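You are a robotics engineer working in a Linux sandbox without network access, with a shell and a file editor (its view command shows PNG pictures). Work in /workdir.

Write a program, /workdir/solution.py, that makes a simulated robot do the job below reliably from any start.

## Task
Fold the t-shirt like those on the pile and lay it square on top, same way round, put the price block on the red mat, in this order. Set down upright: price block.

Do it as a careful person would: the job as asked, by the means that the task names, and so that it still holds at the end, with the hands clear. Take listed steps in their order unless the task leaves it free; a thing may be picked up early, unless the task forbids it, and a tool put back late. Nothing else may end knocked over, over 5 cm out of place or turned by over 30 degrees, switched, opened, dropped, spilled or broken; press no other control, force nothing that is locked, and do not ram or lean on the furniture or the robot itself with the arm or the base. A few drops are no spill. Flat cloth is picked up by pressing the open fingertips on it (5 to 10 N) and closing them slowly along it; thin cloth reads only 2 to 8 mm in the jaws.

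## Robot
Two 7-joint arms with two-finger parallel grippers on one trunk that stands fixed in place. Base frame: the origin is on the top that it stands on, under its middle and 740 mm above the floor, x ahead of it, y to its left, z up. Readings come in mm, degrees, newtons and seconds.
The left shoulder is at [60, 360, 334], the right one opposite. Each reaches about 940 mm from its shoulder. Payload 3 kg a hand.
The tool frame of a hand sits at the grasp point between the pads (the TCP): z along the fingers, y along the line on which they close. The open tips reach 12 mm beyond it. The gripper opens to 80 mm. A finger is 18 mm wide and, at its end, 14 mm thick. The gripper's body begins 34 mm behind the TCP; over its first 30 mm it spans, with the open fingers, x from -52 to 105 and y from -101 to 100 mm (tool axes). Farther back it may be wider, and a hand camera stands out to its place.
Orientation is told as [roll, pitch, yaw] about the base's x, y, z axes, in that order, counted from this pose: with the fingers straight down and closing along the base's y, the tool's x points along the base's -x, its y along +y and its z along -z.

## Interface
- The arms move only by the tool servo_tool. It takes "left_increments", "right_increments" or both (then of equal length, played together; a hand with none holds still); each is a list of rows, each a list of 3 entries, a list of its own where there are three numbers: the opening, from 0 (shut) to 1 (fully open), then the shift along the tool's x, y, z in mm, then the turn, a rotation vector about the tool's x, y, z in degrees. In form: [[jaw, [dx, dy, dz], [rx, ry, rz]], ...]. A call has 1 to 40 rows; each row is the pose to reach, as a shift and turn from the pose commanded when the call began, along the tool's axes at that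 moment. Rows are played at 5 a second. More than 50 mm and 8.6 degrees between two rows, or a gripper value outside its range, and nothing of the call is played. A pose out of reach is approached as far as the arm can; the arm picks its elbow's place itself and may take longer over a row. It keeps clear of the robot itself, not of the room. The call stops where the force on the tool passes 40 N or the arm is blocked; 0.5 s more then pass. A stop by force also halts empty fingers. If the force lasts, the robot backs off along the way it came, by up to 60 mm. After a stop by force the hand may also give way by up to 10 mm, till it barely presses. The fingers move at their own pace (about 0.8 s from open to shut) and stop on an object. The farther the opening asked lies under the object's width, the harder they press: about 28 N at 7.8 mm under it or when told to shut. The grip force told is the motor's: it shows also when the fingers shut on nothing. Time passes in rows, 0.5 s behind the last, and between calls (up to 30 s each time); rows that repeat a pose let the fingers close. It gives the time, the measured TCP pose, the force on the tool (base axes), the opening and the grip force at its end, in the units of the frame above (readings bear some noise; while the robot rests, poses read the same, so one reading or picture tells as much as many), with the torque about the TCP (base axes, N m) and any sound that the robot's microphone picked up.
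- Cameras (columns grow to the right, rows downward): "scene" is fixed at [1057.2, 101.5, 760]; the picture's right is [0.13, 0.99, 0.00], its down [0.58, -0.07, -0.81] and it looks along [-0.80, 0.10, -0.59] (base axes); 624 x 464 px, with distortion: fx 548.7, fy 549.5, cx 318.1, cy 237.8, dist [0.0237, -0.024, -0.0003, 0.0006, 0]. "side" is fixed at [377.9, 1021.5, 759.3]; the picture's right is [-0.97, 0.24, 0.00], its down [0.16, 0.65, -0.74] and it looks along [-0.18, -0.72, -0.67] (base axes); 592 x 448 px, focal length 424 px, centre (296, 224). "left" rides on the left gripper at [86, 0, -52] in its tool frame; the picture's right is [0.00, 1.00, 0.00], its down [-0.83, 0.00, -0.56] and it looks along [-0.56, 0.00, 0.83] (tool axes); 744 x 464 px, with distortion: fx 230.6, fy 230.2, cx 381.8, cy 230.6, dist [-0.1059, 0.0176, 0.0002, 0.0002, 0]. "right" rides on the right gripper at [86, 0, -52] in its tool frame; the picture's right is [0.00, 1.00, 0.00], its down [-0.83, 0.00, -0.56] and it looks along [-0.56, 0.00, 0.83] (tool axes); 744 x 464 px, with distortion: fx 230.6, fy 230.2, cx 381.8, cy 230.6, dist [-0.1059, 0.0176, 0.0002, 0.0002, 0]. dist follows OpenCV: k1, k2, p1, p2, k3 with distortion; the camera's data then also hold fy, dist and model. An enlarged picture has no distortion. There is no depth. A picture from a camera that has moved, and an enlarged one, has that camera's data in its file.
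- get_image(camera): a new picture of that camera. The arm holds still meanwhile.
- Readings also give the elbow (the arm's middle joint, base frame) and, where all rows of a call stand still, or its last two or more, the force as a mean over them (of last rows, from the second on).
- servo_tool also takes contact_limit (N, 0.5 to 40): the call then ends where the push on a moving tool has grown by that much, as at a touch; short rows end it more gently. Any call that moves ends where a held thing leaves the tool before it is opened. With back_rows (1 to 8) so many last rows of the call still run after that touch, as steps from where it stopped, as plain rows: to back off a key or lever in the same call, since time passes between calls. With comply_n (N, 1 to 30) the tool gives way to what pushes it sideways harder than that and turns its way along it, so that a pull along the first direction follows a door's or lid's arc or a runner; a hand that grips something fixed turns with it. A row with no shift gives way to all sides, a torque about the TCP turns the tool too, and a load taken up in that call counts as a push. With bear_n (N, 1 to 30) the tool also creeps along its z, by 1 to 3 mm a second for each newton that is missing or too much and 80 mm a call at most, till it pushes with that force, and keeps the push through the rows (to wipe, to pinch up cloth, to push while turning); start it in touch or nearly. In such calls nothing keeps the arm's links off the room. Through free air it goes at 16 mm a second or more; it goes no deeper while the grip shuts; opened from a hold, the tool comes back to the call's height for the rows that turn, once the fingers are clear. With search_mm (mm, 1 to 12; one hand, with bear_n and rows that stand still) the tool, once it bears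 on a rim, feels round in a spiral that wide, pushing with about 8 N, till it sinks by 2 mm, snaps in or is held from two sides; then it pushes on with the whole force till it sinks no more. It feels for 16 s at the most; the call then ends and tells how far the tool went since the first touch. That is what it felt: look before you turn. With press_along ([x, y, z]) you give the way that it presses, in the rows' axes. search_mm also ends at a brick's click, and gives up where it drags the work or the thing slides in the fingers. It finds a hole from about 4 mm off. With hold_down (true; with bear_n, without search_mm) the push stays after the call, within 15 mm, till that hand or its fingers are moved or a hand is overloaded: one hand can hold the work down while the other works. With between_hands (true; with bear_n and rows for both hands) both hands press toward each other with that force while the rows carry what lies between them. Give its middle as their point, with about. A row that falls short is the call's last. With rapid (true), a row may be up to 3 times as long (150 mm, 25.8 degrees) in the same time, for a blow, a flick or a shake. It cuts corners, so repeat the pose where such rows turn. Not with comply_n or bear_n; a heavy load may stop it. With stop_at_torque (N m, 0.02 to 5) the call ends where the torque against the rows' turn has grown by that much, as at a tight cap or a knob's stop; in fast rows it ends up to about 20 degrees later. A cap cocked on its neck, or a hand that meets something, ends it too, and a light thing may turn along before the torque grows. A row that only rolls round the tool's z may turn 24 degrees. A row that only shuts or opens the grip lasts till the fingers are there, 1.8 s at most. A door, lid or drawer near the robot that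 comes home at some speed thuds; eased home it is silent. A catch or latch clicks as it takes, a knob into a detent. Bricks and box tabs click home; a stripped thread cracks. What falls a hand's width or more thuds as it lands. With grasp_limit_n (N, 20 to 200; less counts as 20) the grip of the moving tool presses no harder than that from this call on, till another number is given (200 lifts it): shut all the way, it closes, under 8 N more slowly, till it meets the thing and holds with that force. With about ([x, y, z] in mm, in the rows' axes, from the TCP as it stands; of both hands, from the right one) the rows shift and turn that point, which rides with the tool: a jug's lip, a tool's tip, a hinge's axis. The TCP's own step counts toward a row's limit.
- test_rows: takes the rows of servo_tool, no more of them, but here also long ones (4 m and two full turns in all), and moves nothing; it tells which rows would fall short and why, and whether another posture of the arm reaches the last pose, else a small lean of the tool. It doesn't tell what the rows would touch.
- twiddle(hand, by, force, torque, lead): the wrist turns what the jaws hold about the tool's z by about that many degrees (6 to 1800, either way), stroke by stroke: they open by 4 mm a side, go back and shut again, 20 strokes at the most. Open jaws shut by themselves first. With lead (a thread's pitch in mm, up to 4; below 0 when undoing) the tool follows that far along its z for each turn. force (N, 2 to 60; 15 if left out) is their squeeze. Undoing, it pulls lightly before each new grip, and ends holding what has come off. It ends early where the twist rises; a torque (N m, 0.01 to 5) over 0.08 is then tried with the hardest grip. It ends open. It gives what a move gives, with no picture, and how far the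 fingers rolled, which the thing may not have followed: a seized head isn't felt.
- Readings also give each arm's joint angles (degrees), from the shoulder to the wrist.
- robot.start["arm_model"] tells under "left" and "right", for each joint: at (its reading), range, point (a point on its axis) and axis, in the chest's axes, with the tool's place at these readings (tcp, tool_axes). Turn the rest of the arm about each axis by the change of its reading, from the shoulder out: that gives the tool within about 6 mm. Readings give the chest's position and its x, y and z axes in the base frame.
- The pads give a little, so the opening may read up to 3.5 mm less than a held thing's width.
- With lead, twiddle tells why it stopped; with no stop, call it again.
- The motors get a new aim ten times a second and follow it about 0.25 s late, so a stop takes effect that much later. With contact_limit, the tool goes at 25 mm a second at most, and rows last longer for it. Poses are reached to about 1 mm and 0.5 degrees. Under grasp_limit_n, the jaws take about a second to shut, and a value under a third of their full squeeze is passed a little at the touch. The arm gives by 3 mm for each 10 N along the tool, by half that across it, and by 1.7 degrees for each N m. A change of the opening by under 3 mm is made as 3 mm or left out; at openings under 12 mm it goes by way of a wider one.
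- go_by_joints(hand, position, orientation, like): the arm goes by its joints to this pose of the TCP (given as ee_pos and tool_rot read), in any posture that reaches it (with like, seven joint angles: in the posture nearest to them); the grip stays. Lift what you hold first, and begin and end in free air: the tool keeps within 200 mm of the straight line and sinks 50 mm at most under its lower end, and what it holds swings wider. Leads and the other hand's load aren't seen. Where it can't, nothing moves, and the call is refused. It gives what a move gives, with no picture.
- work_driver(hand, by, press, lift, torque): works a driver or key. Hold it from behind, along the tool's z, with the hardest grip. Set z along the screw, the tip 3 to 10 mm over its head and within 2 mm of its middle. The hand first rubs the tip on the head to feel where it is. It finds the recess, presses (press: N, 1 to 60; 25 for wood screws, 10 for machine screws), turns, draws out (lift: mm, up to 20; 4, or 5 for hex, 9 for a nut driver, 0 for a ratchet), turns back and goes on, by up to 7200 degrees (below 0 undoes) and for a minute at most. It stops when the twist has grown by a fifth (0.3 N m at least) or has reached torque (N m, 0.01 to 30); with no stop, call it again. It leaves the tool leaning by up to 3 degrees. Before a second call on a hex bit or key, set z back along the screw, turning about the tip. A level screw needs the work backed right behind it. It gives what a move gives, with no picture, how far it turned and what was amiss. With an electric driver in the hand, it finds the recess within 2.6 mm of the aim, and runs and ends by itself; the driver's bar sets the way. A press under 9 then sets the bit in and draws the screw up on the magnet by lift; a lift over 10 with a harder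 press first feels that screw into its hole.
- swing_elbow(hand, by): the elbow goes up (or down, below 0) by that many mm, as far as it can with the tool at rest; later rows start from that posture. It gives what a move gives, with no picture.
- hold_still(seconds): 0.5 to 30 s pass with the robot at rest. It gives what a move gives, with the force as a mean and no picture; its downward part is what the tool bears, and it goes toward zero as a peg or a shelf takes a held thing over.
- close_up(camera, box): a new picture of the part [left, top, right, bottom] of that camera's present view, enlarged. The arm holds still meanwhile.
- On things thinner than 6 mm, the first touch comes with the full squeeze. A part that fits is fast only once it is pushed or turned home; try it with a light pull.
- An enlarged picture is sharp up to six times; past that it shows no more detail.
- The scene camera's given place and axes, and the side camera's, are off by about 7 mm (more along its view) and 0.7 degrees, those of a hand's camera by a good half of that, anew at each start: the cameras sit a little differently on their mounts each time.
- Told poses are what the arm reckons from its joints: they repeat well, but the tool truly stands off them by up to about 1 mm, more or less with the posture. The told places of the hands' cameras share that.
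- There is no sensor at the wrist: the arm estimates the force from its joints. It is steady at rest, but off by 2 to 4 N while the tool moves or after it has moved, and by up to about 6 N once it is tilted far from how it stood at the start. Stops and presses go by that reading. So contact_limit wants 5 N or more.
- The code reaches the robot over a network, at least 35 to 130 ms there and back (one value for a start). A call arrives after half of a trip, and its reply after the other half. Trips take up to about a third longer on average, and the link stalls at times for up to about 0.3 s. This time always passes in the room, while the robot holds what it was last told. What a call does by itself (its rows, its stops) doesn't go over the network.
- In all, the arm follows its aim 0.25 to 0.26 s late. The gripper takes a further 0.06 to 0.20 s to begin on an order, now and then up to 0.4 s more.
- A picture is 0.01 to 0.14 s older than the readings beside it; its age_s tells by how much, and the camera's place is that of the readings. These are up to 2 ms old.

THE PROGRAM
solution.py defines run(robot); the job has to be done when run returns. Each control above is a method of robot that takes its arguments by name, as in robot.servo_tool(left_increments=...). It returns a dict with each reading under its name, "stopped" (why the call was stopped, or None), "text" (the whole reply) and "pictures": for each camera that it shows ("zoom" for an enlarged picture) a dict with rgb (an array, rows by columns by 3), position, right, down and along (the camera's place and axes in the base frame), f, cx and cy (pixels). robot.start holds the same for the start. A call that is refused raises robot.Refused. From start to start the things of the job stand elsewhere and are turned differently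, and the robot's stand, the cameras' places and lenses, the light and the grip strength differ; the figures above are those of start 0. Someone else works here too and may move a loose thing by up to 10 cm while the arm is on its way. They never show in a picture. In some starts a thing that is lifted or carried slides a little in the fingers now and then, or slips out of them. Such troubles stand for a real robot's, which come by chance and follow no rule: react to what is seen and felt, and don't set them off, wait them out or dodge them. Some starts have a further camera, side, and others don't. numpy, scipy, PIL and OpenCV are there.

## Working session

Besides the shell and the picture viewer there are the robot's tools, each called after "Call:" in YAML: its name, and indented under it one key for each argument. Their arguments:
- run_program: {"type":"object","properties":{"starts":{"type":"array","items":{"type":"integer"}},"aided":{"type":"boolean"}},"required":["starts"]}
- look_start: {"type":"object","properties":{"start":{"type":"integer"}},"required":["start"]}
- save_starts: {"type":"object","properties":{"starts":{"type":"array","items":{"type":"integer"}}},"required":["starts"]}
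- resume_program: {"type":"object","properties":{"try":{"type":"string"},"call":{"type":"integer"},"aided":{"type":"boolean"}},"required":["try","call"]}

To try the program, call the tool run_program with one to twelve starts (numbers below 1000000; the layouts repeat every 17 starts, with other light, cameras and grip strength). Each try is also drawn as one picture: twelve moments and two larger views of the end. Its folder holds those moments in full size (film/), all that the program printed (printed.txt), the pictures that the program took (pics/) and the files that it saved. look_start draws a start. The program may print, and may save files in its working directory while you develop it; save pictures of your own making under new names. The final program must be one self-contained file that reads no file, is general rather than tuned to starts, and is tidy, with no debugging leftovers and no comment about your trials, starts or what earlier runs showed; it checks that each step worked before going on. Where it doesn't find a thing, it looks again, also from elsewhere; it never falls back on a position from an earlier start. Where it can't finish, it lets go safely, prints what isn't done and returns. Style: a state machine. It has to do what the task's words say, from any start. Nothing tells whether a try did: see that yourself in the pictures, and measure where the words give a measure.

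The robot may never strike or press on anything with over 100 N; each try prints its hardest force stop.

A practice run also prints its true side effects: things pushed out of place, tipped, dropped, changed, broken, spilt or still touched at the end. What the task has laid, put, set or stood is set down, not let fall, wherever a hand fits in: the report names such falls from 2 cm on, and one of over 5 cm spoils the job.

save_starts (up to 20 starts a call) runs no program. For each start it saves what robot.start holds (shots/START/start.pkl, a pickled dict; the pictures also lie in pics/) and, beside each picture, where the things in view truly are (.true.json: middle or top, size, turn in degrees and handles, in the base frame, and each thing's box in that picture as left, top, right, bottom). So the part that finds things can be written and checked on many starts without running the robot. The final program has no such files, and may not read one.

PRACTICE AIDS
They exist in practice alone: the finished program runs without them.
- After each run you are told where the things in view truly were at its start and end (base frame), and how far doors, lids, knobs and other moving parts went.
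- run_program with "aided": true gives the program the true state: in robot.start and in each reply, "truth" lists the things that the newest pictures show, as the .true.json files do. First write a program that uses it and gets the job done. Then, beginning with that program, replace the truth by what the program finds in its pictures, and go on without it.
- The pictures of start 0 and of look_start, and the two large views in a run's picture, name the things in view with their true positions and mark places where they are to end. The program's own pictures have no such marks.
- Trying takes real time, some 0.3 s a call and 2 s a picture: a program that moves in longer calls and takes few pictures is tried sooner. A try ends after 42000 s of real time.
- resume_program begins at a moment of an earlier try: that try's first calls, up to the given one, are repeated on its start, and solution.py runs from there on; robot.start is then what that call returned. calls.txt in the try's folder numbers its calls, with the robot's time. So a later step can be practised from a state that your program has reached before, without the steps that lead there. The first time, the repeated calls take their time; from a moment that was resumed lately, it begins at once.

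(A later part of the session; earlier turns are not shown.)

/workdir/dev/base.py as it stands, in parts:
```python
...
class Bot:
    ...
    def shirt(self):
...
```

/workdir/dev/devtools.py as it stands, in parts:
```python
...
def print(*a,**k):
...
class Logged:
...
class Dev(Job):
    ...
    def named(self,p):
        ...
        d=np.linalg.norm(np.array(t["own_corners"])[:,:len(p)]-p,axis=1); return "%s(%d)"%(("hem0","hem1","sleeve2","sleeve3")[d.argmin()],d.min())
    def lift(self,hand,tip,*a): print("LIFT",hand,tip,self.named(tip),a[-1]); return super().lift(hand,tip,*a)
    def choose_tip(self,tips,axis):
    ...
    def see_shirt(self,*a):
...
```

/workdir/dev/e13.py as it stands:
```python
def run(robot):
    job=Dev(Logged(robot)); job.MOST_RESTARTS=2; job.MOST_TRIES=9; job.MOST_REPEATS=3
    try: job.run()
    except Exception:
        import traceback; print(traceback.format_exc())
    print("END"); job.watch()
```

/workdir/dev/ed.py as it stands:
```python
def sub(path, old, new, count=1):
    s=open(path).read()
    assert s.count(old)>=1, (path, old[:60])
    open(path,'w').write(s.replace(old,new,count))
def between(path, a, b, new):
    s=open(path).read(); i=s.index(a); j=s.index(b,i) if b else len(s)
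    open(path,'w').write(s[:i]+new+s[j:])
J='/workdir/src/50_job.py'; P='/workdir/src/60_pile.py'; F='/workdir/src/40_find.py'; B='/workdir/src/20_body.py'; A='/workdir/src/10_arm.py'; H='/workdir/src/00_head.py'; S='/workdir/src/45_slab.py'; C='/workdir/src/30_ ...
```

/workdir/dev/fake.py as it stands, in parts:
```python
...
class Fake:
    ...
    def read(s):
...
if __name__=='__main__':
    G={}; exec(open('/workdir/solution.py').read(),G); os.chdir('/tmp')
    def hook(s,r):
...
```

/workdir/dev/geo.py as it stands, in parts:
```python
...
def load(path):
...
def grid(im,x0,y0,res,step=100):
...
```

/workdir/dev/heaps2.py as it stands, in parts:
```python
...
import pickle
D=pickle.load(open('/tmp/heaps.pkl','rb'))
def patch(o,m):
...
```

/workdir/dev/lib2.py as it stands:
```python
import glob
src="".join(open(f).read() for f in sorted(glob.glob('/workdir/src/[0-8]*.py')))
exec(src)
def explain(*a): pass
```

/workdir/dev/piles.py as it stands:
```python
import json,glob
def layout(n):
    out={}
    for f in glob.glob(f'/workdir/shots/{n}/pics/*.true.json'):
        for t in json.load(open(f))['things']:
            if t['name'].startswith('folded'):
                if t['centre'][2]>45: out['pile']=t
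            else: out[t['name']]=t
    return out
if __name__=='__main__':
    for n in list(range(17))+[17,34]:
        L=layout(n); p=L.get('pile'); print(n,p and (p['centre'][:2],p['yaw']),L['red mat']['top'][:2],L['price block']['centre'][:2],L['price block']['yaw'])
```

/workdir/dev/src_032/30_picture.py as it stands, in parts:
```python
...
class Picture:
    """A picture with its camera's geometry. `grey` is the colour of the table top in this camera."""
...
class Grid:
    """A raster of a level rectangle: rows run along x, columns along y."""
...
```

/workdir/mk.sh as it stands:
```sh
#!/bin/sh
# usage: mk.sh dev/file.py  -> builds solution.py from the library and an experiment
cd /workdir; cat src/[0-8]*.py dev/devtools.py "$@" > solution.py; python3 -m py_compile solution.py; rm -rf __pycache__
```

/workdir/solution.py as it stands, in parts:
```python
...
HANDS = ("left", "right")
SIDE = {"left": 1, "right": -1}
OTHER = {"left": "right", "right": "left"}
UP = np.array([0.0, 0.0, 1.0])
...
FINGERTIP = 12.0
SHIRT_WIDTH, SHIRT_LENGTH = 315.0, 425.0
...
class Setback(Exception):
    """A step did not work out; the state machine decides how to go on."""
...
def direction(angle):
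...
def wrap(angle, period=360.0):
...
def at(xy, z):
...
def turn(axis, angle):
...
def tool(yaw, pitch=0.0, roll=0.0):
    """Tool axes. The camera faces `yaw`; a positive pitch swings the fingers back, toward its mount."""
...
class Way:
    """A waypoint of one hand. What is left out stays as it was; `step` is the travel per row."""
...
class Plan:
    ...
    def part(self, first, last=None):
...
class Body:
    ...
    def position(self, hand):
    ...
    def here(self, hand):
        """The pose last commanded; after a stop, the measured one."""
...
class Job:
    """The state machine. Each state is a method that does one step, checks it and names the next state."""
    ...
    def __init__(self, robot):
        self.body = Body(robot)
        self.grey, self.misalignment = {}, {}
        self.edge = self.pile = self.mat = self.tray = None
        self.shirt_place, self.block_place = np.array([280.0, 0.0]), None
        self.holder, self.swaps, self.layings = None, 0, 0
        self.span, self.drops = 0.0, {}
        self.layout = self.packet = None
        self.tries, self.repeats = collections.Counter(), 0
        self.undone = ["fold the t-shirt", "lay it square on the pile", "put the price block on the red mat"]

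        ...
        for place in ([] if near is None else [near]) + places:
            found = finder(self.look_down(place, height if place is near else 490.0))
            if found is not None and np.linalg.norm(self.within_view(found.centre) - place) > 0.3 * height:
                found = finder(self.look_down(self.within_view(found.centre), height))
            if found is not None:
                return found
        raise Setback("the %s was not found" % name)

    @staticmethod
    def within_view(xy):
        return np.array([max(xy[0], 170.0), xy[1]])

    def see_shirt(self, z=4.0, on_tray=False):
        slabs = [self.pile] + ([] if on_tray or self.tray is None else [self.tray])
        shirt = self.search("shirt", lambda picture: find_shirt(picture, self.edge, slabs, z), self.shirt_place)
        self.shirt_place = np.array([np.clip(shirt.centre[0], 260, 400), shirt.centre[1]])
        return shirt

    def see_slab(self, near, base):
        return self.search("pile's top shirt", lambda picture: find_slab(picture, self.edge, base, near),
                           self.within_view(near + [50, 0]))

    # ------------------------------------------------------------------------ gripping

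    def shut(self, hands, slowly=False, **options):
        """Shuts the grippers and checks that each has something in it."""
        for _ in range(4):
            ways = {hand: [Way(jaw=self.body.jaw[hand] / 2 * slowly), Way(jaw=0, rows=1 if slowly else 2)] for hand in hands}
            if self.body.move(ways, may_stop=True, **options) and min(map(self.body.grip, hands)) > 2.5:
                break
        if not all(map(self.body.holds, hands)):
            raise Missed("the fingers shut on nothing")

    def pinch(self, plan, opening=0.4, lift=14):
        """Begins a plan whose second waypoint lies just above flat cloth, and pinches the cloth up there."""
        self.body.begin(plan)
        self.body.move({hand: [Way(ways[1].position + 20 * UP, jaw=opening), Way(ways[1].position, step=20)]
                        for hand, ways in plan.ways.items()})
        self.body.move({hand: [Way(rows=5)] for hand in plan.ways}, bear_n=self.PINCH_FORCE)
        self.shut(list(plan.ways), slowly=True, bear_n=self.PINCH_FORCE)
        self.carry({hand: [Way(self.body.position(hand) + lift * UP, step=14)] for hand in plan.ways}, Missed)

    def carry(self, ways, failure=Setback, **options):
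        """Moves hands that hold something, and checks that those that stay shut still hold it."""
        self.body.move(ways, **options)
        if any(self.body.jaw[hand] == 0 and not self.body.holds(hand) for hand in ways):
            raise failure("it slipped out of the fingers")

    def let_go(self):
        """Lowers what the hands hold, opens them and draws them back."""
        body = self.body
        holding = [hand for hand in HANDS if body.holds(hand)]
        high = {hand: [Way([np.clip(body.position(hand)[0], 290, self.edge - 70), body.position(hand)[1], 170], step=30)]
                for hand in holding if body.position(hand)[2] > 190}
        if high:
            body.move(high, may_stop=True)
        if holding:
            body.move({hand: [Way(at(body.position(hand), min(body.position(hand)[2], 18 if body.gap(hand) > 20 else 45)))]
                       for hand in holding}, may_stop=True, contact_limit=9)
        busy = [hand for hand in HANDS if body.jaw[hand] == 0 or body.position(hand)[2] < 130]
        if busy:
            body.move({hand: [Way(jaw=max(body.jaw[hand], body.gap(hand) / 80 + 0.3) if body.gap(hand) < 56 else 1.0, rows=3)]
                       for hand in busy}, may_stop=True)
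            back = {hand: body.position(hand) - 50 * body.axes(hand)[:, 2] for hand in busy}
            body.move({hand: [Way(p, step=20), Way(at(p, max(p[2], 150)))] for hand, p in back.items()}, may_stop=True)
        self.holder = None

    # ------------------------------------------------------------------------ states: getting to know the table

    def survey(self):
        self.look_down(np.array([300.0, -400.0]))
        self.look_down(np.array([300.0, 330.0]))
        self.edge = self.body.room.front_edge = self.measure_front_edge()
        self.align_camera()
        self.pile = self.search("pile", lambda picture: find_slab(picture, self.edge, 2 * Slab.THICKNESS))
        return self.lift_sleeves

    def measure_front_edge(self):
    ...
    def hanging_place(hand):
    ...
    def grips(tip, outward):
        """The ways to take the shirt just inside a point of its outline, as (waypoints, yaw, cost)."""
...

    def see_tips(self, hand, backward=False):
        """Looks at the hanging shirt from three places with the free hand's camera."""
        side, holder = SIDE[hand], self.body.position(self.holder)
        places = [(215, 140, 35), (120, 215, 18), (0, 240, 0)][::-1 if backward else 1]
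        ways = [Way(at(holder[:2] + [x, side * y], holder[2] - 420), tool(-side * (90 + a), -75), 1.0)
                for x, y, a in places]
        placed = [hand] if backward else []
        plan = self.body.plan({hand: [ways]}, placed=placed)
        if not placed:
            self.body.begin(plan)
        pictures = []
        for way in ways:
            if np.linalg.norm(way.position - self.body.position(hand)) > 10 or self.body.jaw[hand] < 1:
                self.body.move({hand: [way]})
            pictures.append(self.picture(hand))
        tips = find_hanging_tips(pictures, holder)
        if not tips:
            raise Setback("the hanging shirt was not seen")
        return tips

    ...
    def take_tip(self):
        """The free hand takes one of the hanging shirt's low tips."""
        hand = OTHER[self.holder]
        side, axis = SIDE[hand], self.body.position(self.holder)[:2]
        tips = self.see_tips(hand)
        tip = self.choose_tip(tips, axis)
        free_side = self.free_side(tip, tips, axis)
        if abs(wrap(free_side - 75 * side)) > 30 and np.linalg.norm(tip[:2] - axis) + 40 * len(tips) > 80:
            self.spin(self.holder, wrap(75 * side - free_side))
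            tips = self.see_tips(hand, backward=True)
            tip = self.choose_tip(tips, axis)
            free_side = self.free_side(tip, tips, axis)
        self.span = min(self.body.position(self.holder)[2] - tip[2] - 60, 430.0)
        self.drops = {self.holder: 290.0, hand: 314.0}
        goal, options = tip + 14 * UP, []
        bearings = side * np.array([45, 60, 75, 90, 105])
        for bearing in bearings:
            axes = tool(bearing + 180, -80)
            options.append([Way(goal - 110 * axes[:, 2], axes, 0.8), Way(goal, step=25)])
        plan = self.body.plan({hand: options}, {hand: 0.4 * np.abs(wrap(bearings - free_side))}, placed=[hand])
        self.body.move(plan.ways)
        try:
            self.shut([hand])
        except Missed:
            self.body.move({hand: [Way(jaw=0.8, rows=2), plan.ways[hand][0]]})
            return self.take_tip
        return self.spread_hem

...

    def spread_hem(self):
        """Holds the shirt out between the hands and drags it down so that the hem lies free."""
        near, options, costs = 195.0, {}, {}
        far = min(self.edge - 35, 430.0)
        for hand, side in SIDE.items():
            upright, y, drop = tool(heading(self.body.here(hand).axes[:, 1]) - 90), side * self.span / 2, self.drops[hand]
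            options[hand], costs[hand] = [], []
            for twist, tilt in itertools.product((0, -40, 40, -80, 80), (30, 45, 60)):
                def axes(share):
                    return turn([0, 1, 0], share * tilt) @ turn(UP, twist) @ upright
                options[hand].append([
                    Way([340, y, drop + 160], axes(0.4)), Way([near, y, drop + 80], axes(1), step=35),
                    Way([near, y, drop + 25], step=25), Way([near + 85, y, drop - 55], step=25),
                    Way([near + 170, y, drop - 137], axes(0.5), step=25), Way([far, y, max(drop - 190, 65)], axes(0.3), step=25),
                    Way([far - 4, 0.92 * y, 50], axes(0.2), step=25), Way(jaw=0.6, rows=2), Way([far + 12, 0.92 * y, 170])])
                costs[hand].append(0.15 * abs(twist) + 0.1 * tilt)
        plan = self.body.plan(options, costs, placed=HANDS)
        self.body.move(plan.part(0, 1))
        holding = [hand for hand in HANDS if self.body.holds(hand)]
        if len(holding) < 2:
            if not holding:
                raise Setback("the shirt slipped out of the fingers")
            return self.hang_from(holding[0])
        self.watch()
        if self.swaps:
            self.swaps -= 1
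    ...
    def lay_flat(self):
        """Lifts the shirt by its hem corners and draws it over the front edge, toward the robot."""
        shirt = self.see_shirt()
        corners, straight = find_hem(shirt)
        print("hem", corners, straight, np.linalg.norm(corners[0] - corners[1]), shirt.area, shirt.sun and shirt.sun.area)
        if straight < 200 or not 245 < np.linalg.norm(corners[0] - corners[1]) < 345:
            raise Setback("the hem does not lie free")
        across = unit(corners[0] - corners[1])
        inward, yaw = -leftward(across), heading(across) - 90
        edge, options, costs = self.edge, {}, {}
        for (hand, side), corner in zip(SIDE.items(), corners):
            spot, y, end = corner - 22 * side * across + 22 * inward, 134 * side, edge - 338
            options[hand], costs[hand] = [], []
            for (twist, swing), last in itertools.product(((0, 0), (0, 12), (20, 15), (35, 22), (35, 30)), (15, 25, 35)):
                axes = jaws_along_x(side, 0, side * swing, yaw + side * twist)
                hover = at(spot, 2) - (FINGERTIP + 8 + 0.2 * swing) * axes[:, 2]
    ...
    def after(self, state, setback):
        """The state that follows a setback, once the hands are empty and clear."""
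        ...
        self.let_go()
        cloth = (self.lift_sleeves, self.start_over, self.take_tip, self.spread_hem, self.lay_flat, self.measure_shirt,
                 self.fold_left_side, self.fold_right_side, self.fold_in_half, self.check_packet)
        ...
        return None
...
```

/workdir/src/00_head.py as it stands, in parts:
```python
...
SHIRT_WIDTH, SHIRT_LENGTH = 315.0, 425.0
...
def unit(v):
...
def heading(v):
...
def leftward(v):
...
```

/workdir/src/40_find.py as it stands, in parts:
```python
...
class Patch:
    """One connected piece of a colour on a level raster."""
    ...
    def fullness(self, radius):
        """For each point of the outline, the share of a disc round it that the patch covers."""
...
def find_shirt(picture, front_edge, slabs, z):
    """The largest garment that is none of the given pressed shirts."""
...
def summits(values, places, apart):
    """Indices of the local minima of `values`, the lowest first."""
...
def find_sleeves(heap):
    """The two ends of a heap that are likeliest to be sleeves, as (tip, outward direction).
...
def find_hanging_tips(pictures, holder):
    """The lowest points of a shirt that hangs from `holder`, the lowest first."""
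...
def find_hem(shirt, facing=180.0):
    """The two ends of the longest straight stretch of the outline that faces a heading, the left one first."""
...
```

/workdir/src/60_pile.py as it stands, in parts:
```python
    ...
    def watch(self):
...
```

View /tmp/s.png

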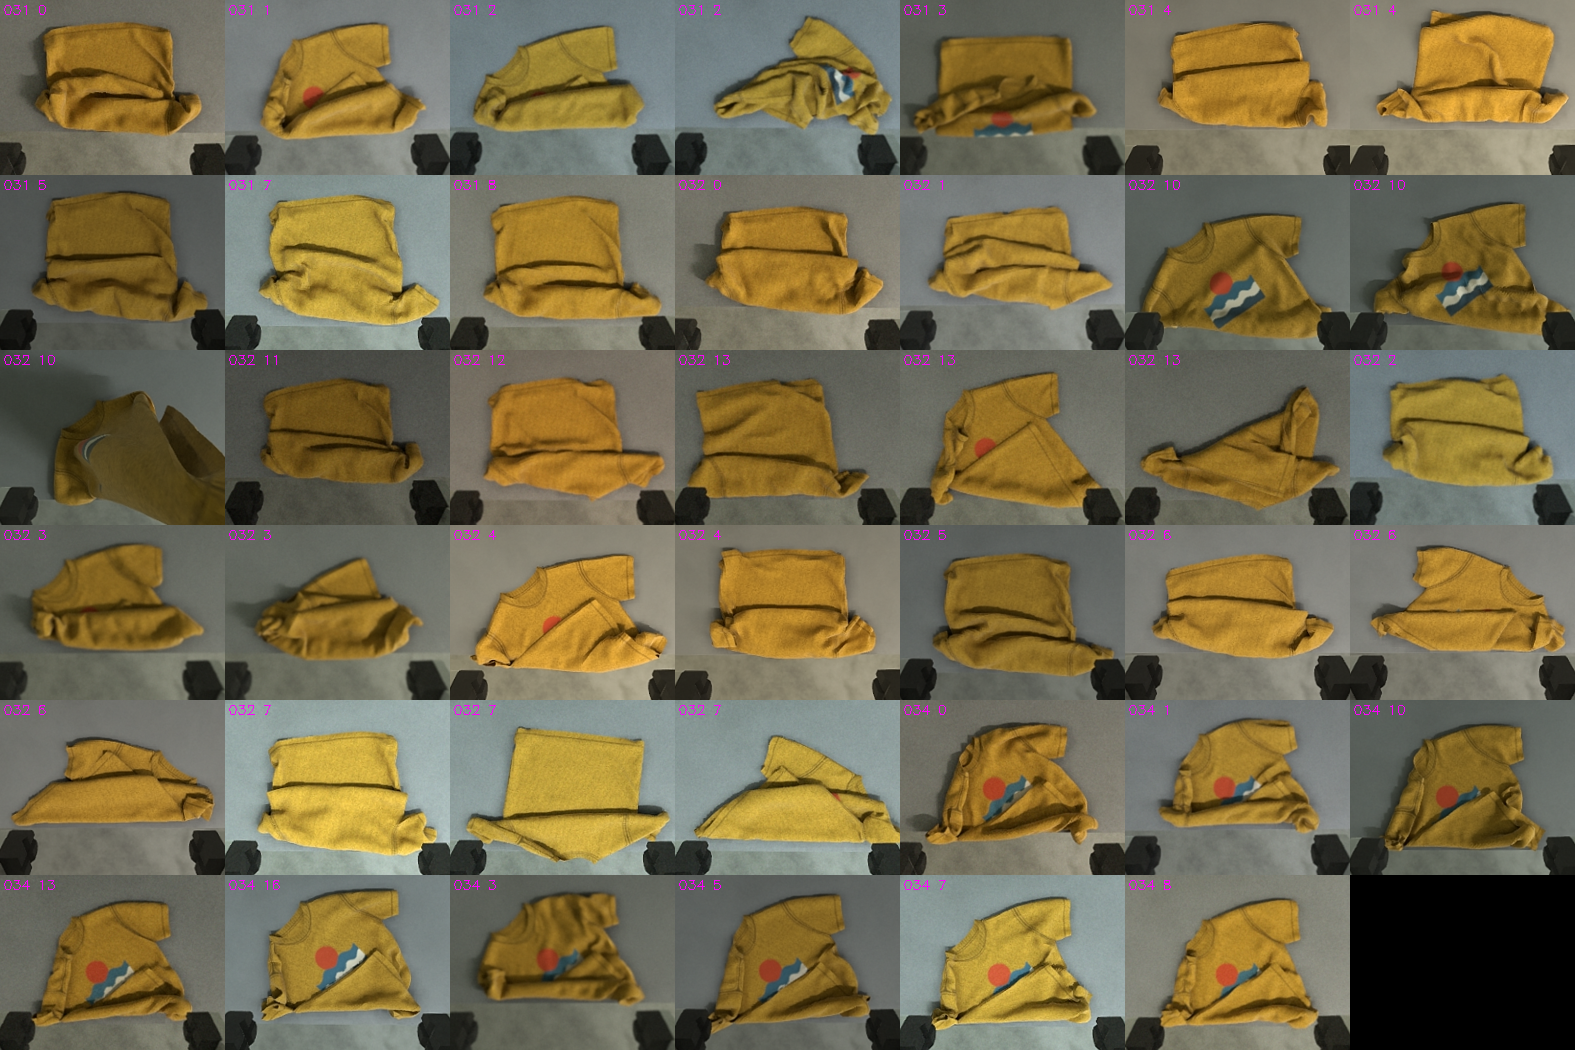

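```bash
cd /workdir && awk '/def find_lobes/,/def find_hanging_tips/' dev/src_032/40_find.py; awk '/def lift\(/,/def start_over/' dev/src_032/50_job.py; cat > /tmp/h.py <<'EOF'
import sys,os,pickle
sys.path.insert(0,'/workdir/dev'); os.chdir('/workdir/dev')
from lib2 import *
from geo import load
names=pickle.load(open('dragged.pkl','rb')); out=[]
for d,f,f0,e,t in names:
    s=find_shirt(Picture(load(f),Picture(load(f0)).grey),e,[],4.0)
    if s is None: continue
    c,st=find_hem(s); across=unit(c[0]-c[1]); inward=-leftward(across); mid=(c[0]+c[1])/2
    pts=s.grid.xy[s.mask]; dep=(pts-mid)@inward; lat=(pts-mid)@across
    w=[np.ptp(lat[np.abs(dep-k)<3]) if (np.abs(dep-k)<3).any() else 0 for k in (25,45,65)]
    hem=''
    if t:
        oc=np.array(t[0]['own_corners'])[:2,:2]; hem=[int(np.linalg.norm(oc-x,axis=1).min()) for x in c]
    print(d[-11:],st,round(np.linalg.norm(c[0]-c[1])),round(heading(across)-90),np.round(w),'bulge',round(-dep.min()),hem)
    out.append((d,s.grid.origin,s.mask,e))
pickle.dump(out,open('/workdir/dev/dragged_masks.pkl','wb'))
EOF
python /tmp/h.py
```

```text
def find_lobes(shirt):
    """The three ends that stick out most from a heap, as (tip, outward direction); the loneliest first."""
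    tips = shirt.outline[summits(shirt.fullness(60), shirt.outline, 50)[:3]]
    lobes = []
    for tip in tips:
        near = shirt.mask & (np.linalg.norm(shirt.grid.xy - tip, axis=2) < 70)
        lobes.append((tip, unit(tip - shirt.grid.xy[near].mean(0))))
    return sorted(lobes, key=lambda lobe: -np.linalg.norm(tips - lobe[0], axis=1).sum())


def find_hanging_tips(pictures, holder):
    def lift(self, hand, tip, outward, swaps):
        """Takes the shirt just inside a point of its outline and lets it hang from there."""
        spot, goal, options, costs = tip - 24 * outward, self.hanging_place(hand), [], []
        for yaw, pitch in itertools.product((0, 180, 25, -25, 155, -155, 45, -45, 135, -135), (0, 15, -15, 28, -28)):
            axes = tool(heading(outward) + yaw, pitch)
            touch = at(spot, 2.5 + 0.15 * abs(pitch)) - FINGERTIP * axes[:, 2]
            options.append([Way(touch + 85 * UP, axes), Way(touch + 16 * UP, jaw=0.5), Way(touch, step=8),
                            Way(at(spot + 0.3 * (goal[:2] - spot), 200)), Way(goal, tool(heading(outward) + yaw))])
            costs.append(0.4 * abs(wrap(yaw, 180)) + 0.5 * abs(pitch))
        plan = self.body.plan({hand: options}, {hand: costs})
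        self.body.begin(plan)
        self.body.move(plan.part(1, 3))
        self.shut([hand])
        self.holder, self.swaps, self.layout = hand, swaps, None
        self.carry(plan.part(3))
        return self.take_tip if self.tray is None else self.return_tray

    def lift_sleeve(self):
        """Takes the end that sticks out of the heap by itself, which is likeliest to be a sleeve."""
        return self.lift("right", *find_lobes(self.see_shirt(10.0))[0], 0)

    def start_over(self):
/031_start0 264 300 3 [306. 303. 301.] bulge 24 [8, 4]
/031_start1 228 227 10 [250. 262. 271.] bulge 14 [132, 163]
/031_start2 240 271 20 [334. 349. 360.] bulge 33 [137, 185]
/031_start2 180 272 -44 [280. 281. 283.] bulge 29 [253, 257]
/031_start3 312 300 1 [312. 314. 316.] bulge 9 [8, 13]
/031_start4 252 279 4 [299. 307. 307.] bulge 19 [19, 24]
/031_start4 276 281 -8 [299. 315. 313.] bulge 16 [21, 9]
/031_start5 240 270 1 [292. 290. 290.] bulge 18 [13, 41]
/031_start7 252 272 1 [298. 290. 290.] bulge 20 [7, 31]
/031_start8 246 293 5 [302. 296. 296.] bulge 26 [3, 4]
/032_start0 252 276 1 [300. 296. 300.] bulge 18 [5, 25]
/032_start1 282 269 6 [292. 294. 300.] bulge 10 [11, 22]
032_start10 234 268 12 [331. 340. 346.] bulge 32 [149, 177]
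032_start10 228 224 11 [235. 251. 297.] bulge 14 [159, 197]
032_start10 198 333 -42 [371. 404. 433.] bulge 32 [249, 83]
032_start11 222 293 5 [303. 293. 290.] bulge 30 [7, 11]
032_start12 246 290 8 [295. 297. 297.] bulge 29 [6, 2]
032_start13 294 286 6 [300. 298. 298.] bulge 12 [14, 4]
032_start13 240 272 20 [289. 290. 292.] bulge 36 [127, 205]
032_start13 144 436 25 [435. 419. 403.] bulge 14 [5, 350]
/032_start2 288 290 6 [302. 308. 314.] bulge 18 [8, 8]
/032_start3 210 226 8 [249. 274. 312.] bulge 21 [143, 175]
/032_start3 276 306 32 [305. 296. 280.] bulge 24 [128, 249]
/032_start4 240 285 16 [343. 353. 362.] bulge 35 [138, 183]
/032_start4 294 288 -3 [299. 295. 299.] bulge 16 [17, 23]
/032_start5 234 278 1 [300. 290. 292.] bulge 24 [14, 32]
/032_start6 270 288 6 [302. 298. 298.] bulge 21 [11, 12]
/032_start6 198 272 -20 [323. 337. 382.] bulge 36 [174, 230]
/032_start6 204 282 -28 [344. 367. 352.] bulge 34 [269, 31]
/032_start7 276 298 6 [304. 294. 294.] bulge 22 [6, 7]
/032_start7 312 300 -7 [308. 304. 308.] bulge 6 [14, 7]
/032_start7 240 309 -31 [340. 389. 371.] bulge 26 [264, 79]
/034_start0 204 224 7 [250. 256. 258.] bulge 18 [135, 205]
/034_start1 180 213 9 [245. 268. 280.] bulge 21 [144, 219]
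034_start10 204 230 8 [255. 263. 269.] bulge 19 [171, 206]
034_start13 198 229 9 [250. 266. 270.] bulge 21 [162, 224]
034_start16 240 230 7 [253. 271. 273.] bulge 13 [156, 216]
/034_start3 204 214 7 [240. 269. 307.] bulge 15 [156, 227]
/034_start5 216 230 13 [255. 267. 277.] bulge 16 [184, 228]
/034_start7 228 270 21 [319. 321. 328.] bulge 33 [166, 214]
/034_start8 222 227 12 [251. 273. 275.] bulge 17 [166, 213]
```

```bash
cd /workdir && cat > /tmp/e.py <<'EOF'
import sys; sys.path.insert(0,'/workdir/dev')
from ed import *
between(F,"def find_sleeves(heap):","def find_hanging_tips(",'''def inward_from(shirt, tip):
    """The direction from a point of the outline into the cloth."""
    near = shirt.mask & (np.linalg.norm(shirt.grid.xy - tip, axis=2) < 70)
    return unit(shirt.grid.xy[near].mean(0) - tip)


def find_lobe(heap):
    """Of the three ends that stick out most from a heap, the one that lies by itself: likeliest a sleeve."""
    tips = heap.outline[summits(heap.fullness(60), heap.outline, 50)[:3]]
    return max(tips, key=lambda tip: np.linalg.norm(tips - tip, axis=1).sum())


''')
between(F,"def find_hem(","class Layout:",'''def find_hem(shirt):
    """The corners of a hem that lies free and faces the robot, the left one first; None if there is no such hem."""
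    outline, points = shirt.outline, shirt.grid.xy[shirt.mask]

    def straightness(inward):
        depth, along = outline @ inward, outline @ leftward(inward)
        return len(np.unique(np.round(along[depth < depth.min() + 14] / 6)))
    inward = max(map(direction, np.arange(-15.0, 16.0)), key=straightness)
    across, front = leftward(inward), (outline @ inward).min()
    widths = [np.ptp(points[np.abs(points @ inward - front - depth) < 4] @ across) for depth in (36, 52, 68)]
    if min(widths) < SHIRT_WIDTH - 35 or max(widths) > SHIRT_WIDTH + 12:
        return None
    band = outline[outline @ inward < front + 50]
    return [band[np.argmax(band @ (side * across - inward))] for side in (1, -1)]


''')
EOF
python /tmp/e.py; cat > /tmp/h.py <<'EOF'
import sys,os,pickle
sys.path.insert(0,'/workdir/dev'); os.chdir('/workdir/dev')
from lib2 import *
good={0,4,5,6,7,8,9,10,11,15,16,17,20,24,25,26,29,30}
for i,(d,o,m,e) in enumerate(pickle.load(open('dragged_masks.pkl','rb'))):
    s=Patch(Grid((o[0],o[0]+2*m.shape[0]-1),(o[1],o[1]+2*m.shape[1]-1)),m)
    outline,points=s.outline,s.grid.xy[s.mask]
    def straightness(inward):
        depth, along = outline @ inward, outline @ leftward(inward)
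        return len(np.unique(np.round(along[depth < depth.min() + 14] / 6)))
    inward = max(map(direction, np.arange(-15.0, 16.0)), key=straightness)
    across, front = leftward(inward), (outline @ inward).min()
    w=[round(np.ptp(points[np.abs(points @ inward - front - depth) < 4] @ across)) for depth in (24,36, 52, 68)]
    c=find_hem(s)
    print(d[-11:],'GOOD' if i in good else 'bad ',c is not None,round(heading(inward)),6*straightness(inward),w, '' if (c is not None)==(i in good) else '<<<<')
EOF
python /tmp/h.py
```

```text
/031_start0 GOOD True 1 264 [300, 306, 306, 304] 
/031_start1 bad  False 9 228 [236, 248, 259, 266] 
/031_start2 bad  False 12 240 [241, 253, 279, 317] 
/031_start2 bad  False -15 84 [112, 139, 174, 201] 
/031_start3 GOOD True 1 312 [312, 312, 314, 316] 
/031_start4 GOOD True 5 252 [289, 303, 305, 305] 
/031_start4 GOOD True -7 276 [291, 298, 314, 315] 
/031_start5 GOOD True 2 240 [280, 290, 294, 288] 
/031_start7 GOOD True 1 252 [282, 296, 296, 288] 
/031_start8 GOOD True 4 246 [293, 305, 303, 299] 
/032_start0 GOOD True 1 252 [288, 298, 300, 294] 
/032_start1 GOOD True 7 282 [288, 292, 295, 299] 
032_start10 bad  False 4 234 [239, 253, 273, 315] 
032_start10 bad  False 11 228 [232, 233, 244, 280] 
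032_start10 bad  False 13 138 [159, 191, 269, 294] 
032_start11 GOOD True 7 222 [278, 300, 302, 296] 
032_start12 GOOD True 3 246 [276, 299, 302, 295] 
032_start13 GOOD True 5 294 [299, 301, 301, 298] 
032_start13 bad  False 11 240 [240, 252, 272, 276] 
032_start13 bad  False 3 48 [56, 72, 86, 130] 
/032_start2 GOOD True 5 288 [297, 301, 303, 311] 
/032_start3 bad  False 11 210 [236, 252, 270, 311] 
/032_start3 bad  False 14 108 [146, 174, 244, 277] 
/032_start4 bad  False 8 240 [247, 261, 318, 326] 
/032_start4 GOOD True -2 294 [292, 298, 298, 294] 
/032_start5 GOOD True 3 234 [282, 300, 298, 293] 
/032_start6 GOOD True 9 270 [294, 302, 302, 299] 
/032_start6 bad  False -15 198 [234, 254, 287, 313] 
/032_start6 bad  False -9 204 [227, 257, 286, 311] 
/032_start7 GOOD True 6 276 [302, 305, 302, 294] 
/032_start7 GOOD True -6 312 [310, 308, 306, 310] 
/032_start7 bad  False -15 132 [170, 213, 236, 249] 
/034_start0 bad  False 4 204 [225, 237, 249, 253] 
/034_start1 bad  False 12 180 [221, 239, 262, 277] 
034_start10 bad  False 10 204 [240, 255, 264, 265] 
034_start13 bad  False 12 198 [235, 252, 265, 271] 
034_start16 bad  False 7 240 [241, 251, 265, 283] 
/034_start3 bad  False 6 204 [224, 236, 254, 284] 
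/034_start5 bad  False 14 216 [241, 253, 265, 272] 
/034_start7 bad  False 14 228 [242, 255, 276, 304] 
/034_start8 bad  False 14 222 [237, 250, 274, 276] 
```

```bash
cd /workdir && cat > /tmp/e.py <<'EOF'
import sys; sys.path.insert(0,'/workdir/dev')
from ed import *
between(F,"def find_hem(","class Layout:",'''class NearEdge:
    """The straight stretch of a dragged-out shirt's outline that faces the robot; its left corner comes first."""

    def __init__(self, shirt):
        outline, points = shirt.outline, shirt.grid.xy[shirt.mask]

        def straightness(inward):
            depth, along = outline @ inward, outline @ leftward(inward)
            return len(np.unique(np.round(along[depth < depth.min() + 14] / 6)))
        inward = max(map(direction, np.arange(-15.0, 16.0)), key=straightness)
        across, front = leftward(inward), (outline @ inward).min()
        widths = [np.ptp(points[np.abs(points @ inward - front - depth) < 4] @ across) for depth in (36, 52, 68)]
        band = outline[outline @ inward < front + 50]
        self.corners = [band[np.argmax(band @ (side * across - inward))] for side in (1, -1)]
        self.is_hem = min(widths) > SHIRT_WIDTH - 40 and max(widths) < SHIRT_WIDTH + 18
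        self.is_shoulder = 200 < widths[0] <= SHIRT_WIDTH - 40


''')
sub(J,'''        self.holder, self.swaps, self.layings = None, 0, 0
        self.span, self.drops = 0.0, {}
''','''        self.holder, self.swaps, self.span = None, 0, 0.0
        self.regrips = self.layings = 0
''')
sub(J,"return self.lift_sleeves\n","return self.lift_heap\n")
sub(P,"self.lift_sleeves,","self.lift_heap,")
between(J,"    @staticmethod\n    def grips(","    def see_tips(",'''    @staticmethod
    def pinches(shirt, tip):
        """The ways to pinch the shirt just inside a point of its outline, as (waypoints, yaw, cost)."""
        inward = inward_from(shirt, tip)
        for twist, pitch in itertools.product(range(-180, 180, 30), (0, 15, -15, 28, -28)):
            axes = tool(heading(inward) + twist, pitch)
            hover = at(tip + 25 * inward, 2) - (FINGERTIP + 9 + 0.2 * abs(pitch)) * axes[:, 2]
            yield ([Way(hover + 60 * UP, axes), Way(hover)], heading(inward) + twist,
                   0.35 * abs(wrap(twist, 180)) + 0.5 * abs(pitch))

    def far_corner(self, shirt, bearing):
        outline = shirt.outline[shirt.outline[:, 0] < self.edge - 12]
        return outline[np.argmax(outline @ direction(bearing))]

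    def lift(self, hand, shirt, tip, swaps):
        """Takes the shirt by one point and lets it hang from there."""
        goal, options, costs = self.hanging_place(hand), [], []
        for ways, yaw, cost in self.pinches(shirt, tip):
            options.append(ways + [Way(at(tip + 0.3 * (goal[:2] - tip), 200)), Way(goal, tool(yaw))])
            costs.append(cost)
        plan = self.body.plan({hand: options}, {hand: costs})
        self.pinch(plan, 0.5)
        self.holder, self.swaps, self.layout, self.regrips = hand, swaps, None, 0
        self.carry(plan.part(2))
        return self.take_tip if self.tray is None else self.return_tray

    def lift_heap(self):
        heap = self.see_shirt(10.0)
        return self.lift("right", heap, find_lobe(heap), 0)

    def start_over(self):
        """Takes up a shirt that lies wrong by a shoulder or sleeve, with the right and the left hand in turn."""
        shirt = self.see_shirt(8.0)
        hand, folded, printed = HANDS[self.tries[self.start_over] % 2], self.layout is not None, shirt.sun is not None
        wrong_way_up = printed and not folded and shirt.area > 0.75 * SHIRT_WIDTH * SHIRT_LENGTH
        bearing = SIDE[hand] * (-65 if wrong_way_up else 145 if folded and printed else 65)
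        swaps = 2 if folded else int(hand == "left" and not wrong_way_up)
        return self.lift(hand, shirt, self.far_corner(shirt, bearing), swaps)

    def take_sleeves(self, shirt, corners):
        """Takes a shirt that lies on its diagonal by the free sleeve and by the far corner across from it."""
        free = HANDS[np.argmin([corner[0] for corner in corners])]
        tips = {free: corners[HANDS.index(free)], OTHER[free]: self.far_corner(shirt, -65 * SIDE[free])}
        apart = tips["left"] - tips["right"]
        self.span, swing = np.clip(np.linalg.norm(apart) - 20, 300, 375), 90 - heading(apart)
        options, costs = {}, {}
        for hand, side in SIDE.items():
            goal, options[hand], costs[hand] = np.array([340, side * self.span / 2]), [], []
            for (ways, yaw, cost), share in itertools.product(self.pinches(shirt, tips[hand]), (1, 0)):
                options[hand].append(ways + [Way(at((ways[1].position[:2] + goal) / 2, 220)),
                                             Way(at(goal, 440), tool(yaw + share * swing))])
                costs[hand].append(cost + 5 * (1 - share))
        plan = self.body.plan(options, costs)
        self.pinch(plan, 0.5)
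        self.holder, self.regrips = OTHER[free], self.regrips + 1
        self.carry(plan.part(2))
        return self.spread_hem

''')
sub(J,'''        self.drops = {self.holder: 290.0, hand: 314.0}
''','')
between(J,"    def spread_hem(self):","        plan = self.body.plan(options, costs, placed=HANDS)",'''    def spread_hem(self):
        """Holds the shirt out between the hands and drags it down so that its lower edge lies free."""
        near, far = 195.0, self.edge - 55
        shift, options, costs = 20 * SIDE[OTHER[self.holder]], {}, {}
        for hand, side in SIDE.items():
            upright = tool(heading(self.body.here(hand).axes[:, 1]) - 90)
            options[hand], costs[hand] = [], []
            for twist, tilt in itertools.product((0, -40, 40, -80, 80), (30, 45, 60)):
                def axes(share):
                    return turn([0, 1, 0], share * tilt) @ turn(UP, twist) @ upright
                y, lift = side * self.span / 2 + shift, 0 if hand == self.holder else 24
                options[hand].append([
                    Way([340, y, 440 + lift], axes(0.4)), Way([near, y, 385 + lift], axes(1), step=35),
                    Way([near, y, 330 + lift], step=25), Way([near + 85, y, 250 + lift], step=25),
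                    Way([near + 170, y, 168 + lift], axes(0.5), step=25), Way([far, y, 115], axes(0.3), step=25),
                    Way([far - 8, 0.92 * y, 55], axes(0.2), step=25), Way(jaw=0.6, rows=2), Way([far + 12, 0.92 * y, 170])])
                costs[hand].append(0.15 * abs(twist) + 0.1 * tilt)
''')
between(J,'''        corners, straight = find_hem(shirt)''','''        across = unit(corners[0] - corners[1])''','''        near = NearEdge(shirt)
        corners = near.corners
        print("hem", corners, near.is_hem, near.is_shoulder, shirt.area, shirt.sun and shirt.sun.area)
        if near.is_shoulder and self.regrips < 2 and not self.layings:
            return self.take_sleeves(shirt, corners)
        if not near.is_hem:
            raise Setback("the hem does not lie free")
''')
sub('/workdir/dev/devtools.py','''    def lift(self,hand,tip,*a): print("LIFT",hand,tip,self.named(tip),a[-1]); return super().lift(hand,tip,*a)''','''    def lift(self,hand,s,tip,*a): print("LIFT",hand,tip,self.named(tip),a[-1]); return super().lift(hand,s,tip,*a)''')
EOF
python /tmp/e.py && cat > dev/fakeC.py <<'EOF'
"""fakeC.py: take_sleeves on the recorded diagonal outlines, and the lift from the recorded heaps"""
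from fake import *
import pickle
G={}; exec(open('/workdir/solution.py').read(),G); G['print']=lambda *a:print('   ',*a) if a[0] in('PLAN','REFUSED') else 0; g=type('g',(),G)
def patch(o,m): return g.Patch(g.Grid((o[0],o[0]+2*m.shape[0]-1),(o[1],o[1]+2*m.shape[1]-1)),m)
os.chdir('/tmp')
def new(edge):
    f=Fake(G,1); f.room.front_edge=edge; job=g.Job(f); job.edge=job.body.room.front_edge=edge; return job
if sys.argv[1]=='d':
  for d,o,m,e in pickle.load(open('/workdir/dev/dragged_masks.pkl','rb'))[::int(sys.argv[2])]:
    s=patch(o,m); near=g.NearEdge(s)
    if not near.is_shoulder: continue
    job=new(e); print(d[-11:],near.corners)
    try: job.take_sleeves(s,near.corners)(); print('    span',job.span)
    except g.Setback as x: print('   SETBACK',x)
else:
  for d,(e,o,m,c,r) in pickle.load(open('/tmp/heaps.pkl','rb')).items():
    if '032' not in d: continue
    job=new(e); s=patch(o,m); job.see_shirt=lambda *a:s; print(d[-11:])
    try: job.lift_heap()
    except g.Setback as x: print('   SETBACK',x)
EOF
./mk.sh dev/e13.py; ls /tmp/heaps.pkl; (python dev/fakeC.py d 2 > /tmp/a.txt 2>&1 & python dev/fakeC.py h > /tmp/b.txt 2>&1; wait; cat /tmp/a.txt /tmp/b.txt | cut -c1-170)
```

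```text
/tmp/heaps.pkl
/031_start2 [array([186.  , 114.82]), array([ 280.  , -139.18])]
    PLAN take_sleeves 30 {'l': 62, 'r': 60}
    PLAN spread_hem 35 {'l': 1, 'r': 1}
    span 372.17343102255154
032_start10 [array([222.  , 147.85]), array([ 276.  , -114.15])]
    PLAN take_sleeves 29 {'l': 62, 'r': 60}
    PLAN spread_hem 35 {'l': 0, 'r': 0}
    span 375.0
032_start13 [array([176.  , 101.82]), array([ 268.  , -154.18])]
    PLAN take_sleeves 33 {'l': 62, 'r': 60}
    PLAN spread_hem 35 {'l': 1, 'r': 0}
    span 375.0
/032_start6 [array([292.  , 162.72]), array([ 230.  , -107.28])]
    PLAN take_sleeves 34 {'l': 64, 'r': 62}
    PLAN spread_hem 35 {'l': 1, 'r': 8}
    span 360.15786194684966
/034_start0 [array([186.  , 124.67]), array([212.  , -97.33])]
    PLAN take_sleeves 29 {'l': 62, 'r': 60}
    PLAN spread_hem 35 {'l': 1, 'r': 1}
    span 368.40185375458753
034_start10 [array([186.  , 135.09]), array([218.  , -92.91])]
    PLAN take_sleeves 35 {'l': 66, 'r': 60}
    PLAN spread_hem 35 {'l': 1, 'r': 0}
    span 375.0
034_start16 [array([158.  , 138.71]), array([188.  , -89.29])]
    PLAN take_sleeves 35 {'l': 66, 'r': 60}
    PLAN spread_hem 35 {'l': 1, 'r': 0}
    span 375.0
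/034_start5 [array([168.  , 119.26]), array([ 220.  , -104.74])]
    PLAN take_sleeves 35 {'l': 66, 'r': 60}
    PLAN spread_hem 35 {'l': 1, 'r': 0}
    span 375.0
/034_start8 [array([184.  , 137.27]), array([232.  , -84.73])]
    PLAN take_sleeves 35 {'l': 66, 'r': 60}
    PLAN spread_hem 35 {'l': 1, 'r': 0}
    span 375.0
/032_start0
    PLAN lift 25 {'r': 0}
/032_start1
    PLAN lift 35 {'r': 0}
032_start10
    PLAN lift 33 {'r': 5}
032_start11
    PLAN lift 18 {'r': 4}
032_start12
    PLAN lift 28 {'r': 30}
032_start13
    PLAN lift 29 {'r': 7}
/032_start2
    PLAN lift 14 {'r': 0} r.trunk=13@[106, 105, 23]
/032_start3
    PLAN lift 33 {'r': 9}
/032_start4
    PLAN lift 33 {'r': 9}
/032_start5
    PLAN lift 30 {'r': 0}
/032_start6
    PLAN lift 35 {'r': 0}
/032_start7
    PLAN lift 34 {'r': 0}
```

```bash
cd /workdir && cat > dev/e22.py <<'EOF'
class Wrong(Dev):
    def choose_tip(self,tips,axis):
        t=super().choose_tip(tips,axis)
        if self.tries[self.start_over]==0 and self.edge>460:
            c=np.array(self.body.known["own_corners"][1]); t=min(tips,key=lambda p:np.linalg.norm(p-c)); print("FORCED",t,self.named(t))
        return t
def run(robot):
    job=Wrong(Logged(robot)); job.MOST_RESTARTS=1; job.MOST_TRIES=6; job.MOST_REPEATS=3
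    try: job.run()
    except Exception:
        import traceback; print(traceback.format_exc())
    print("END"); job.watch()
EOF
./mk.sh dev/e22.py; (python dev/fakeB.py 0 > /tmp/a.txt 2>&1 & python dev/fakeB.py 8 > /tmp/b.txt 2>&1; wait; cat /tmp/a.txt /tmp/b.txt | cut -c1-170)
```

```text
LAYOUT 0
    block -> [382. 743.]
    PLAN square_shirt 30 {'l': 22}
    block -> [347. 515.]
LAYOUT 8
    block -> [432. 640.]
    PLAN square_shirt 35 {'l': 10}
    block -> [397. 465.]
```

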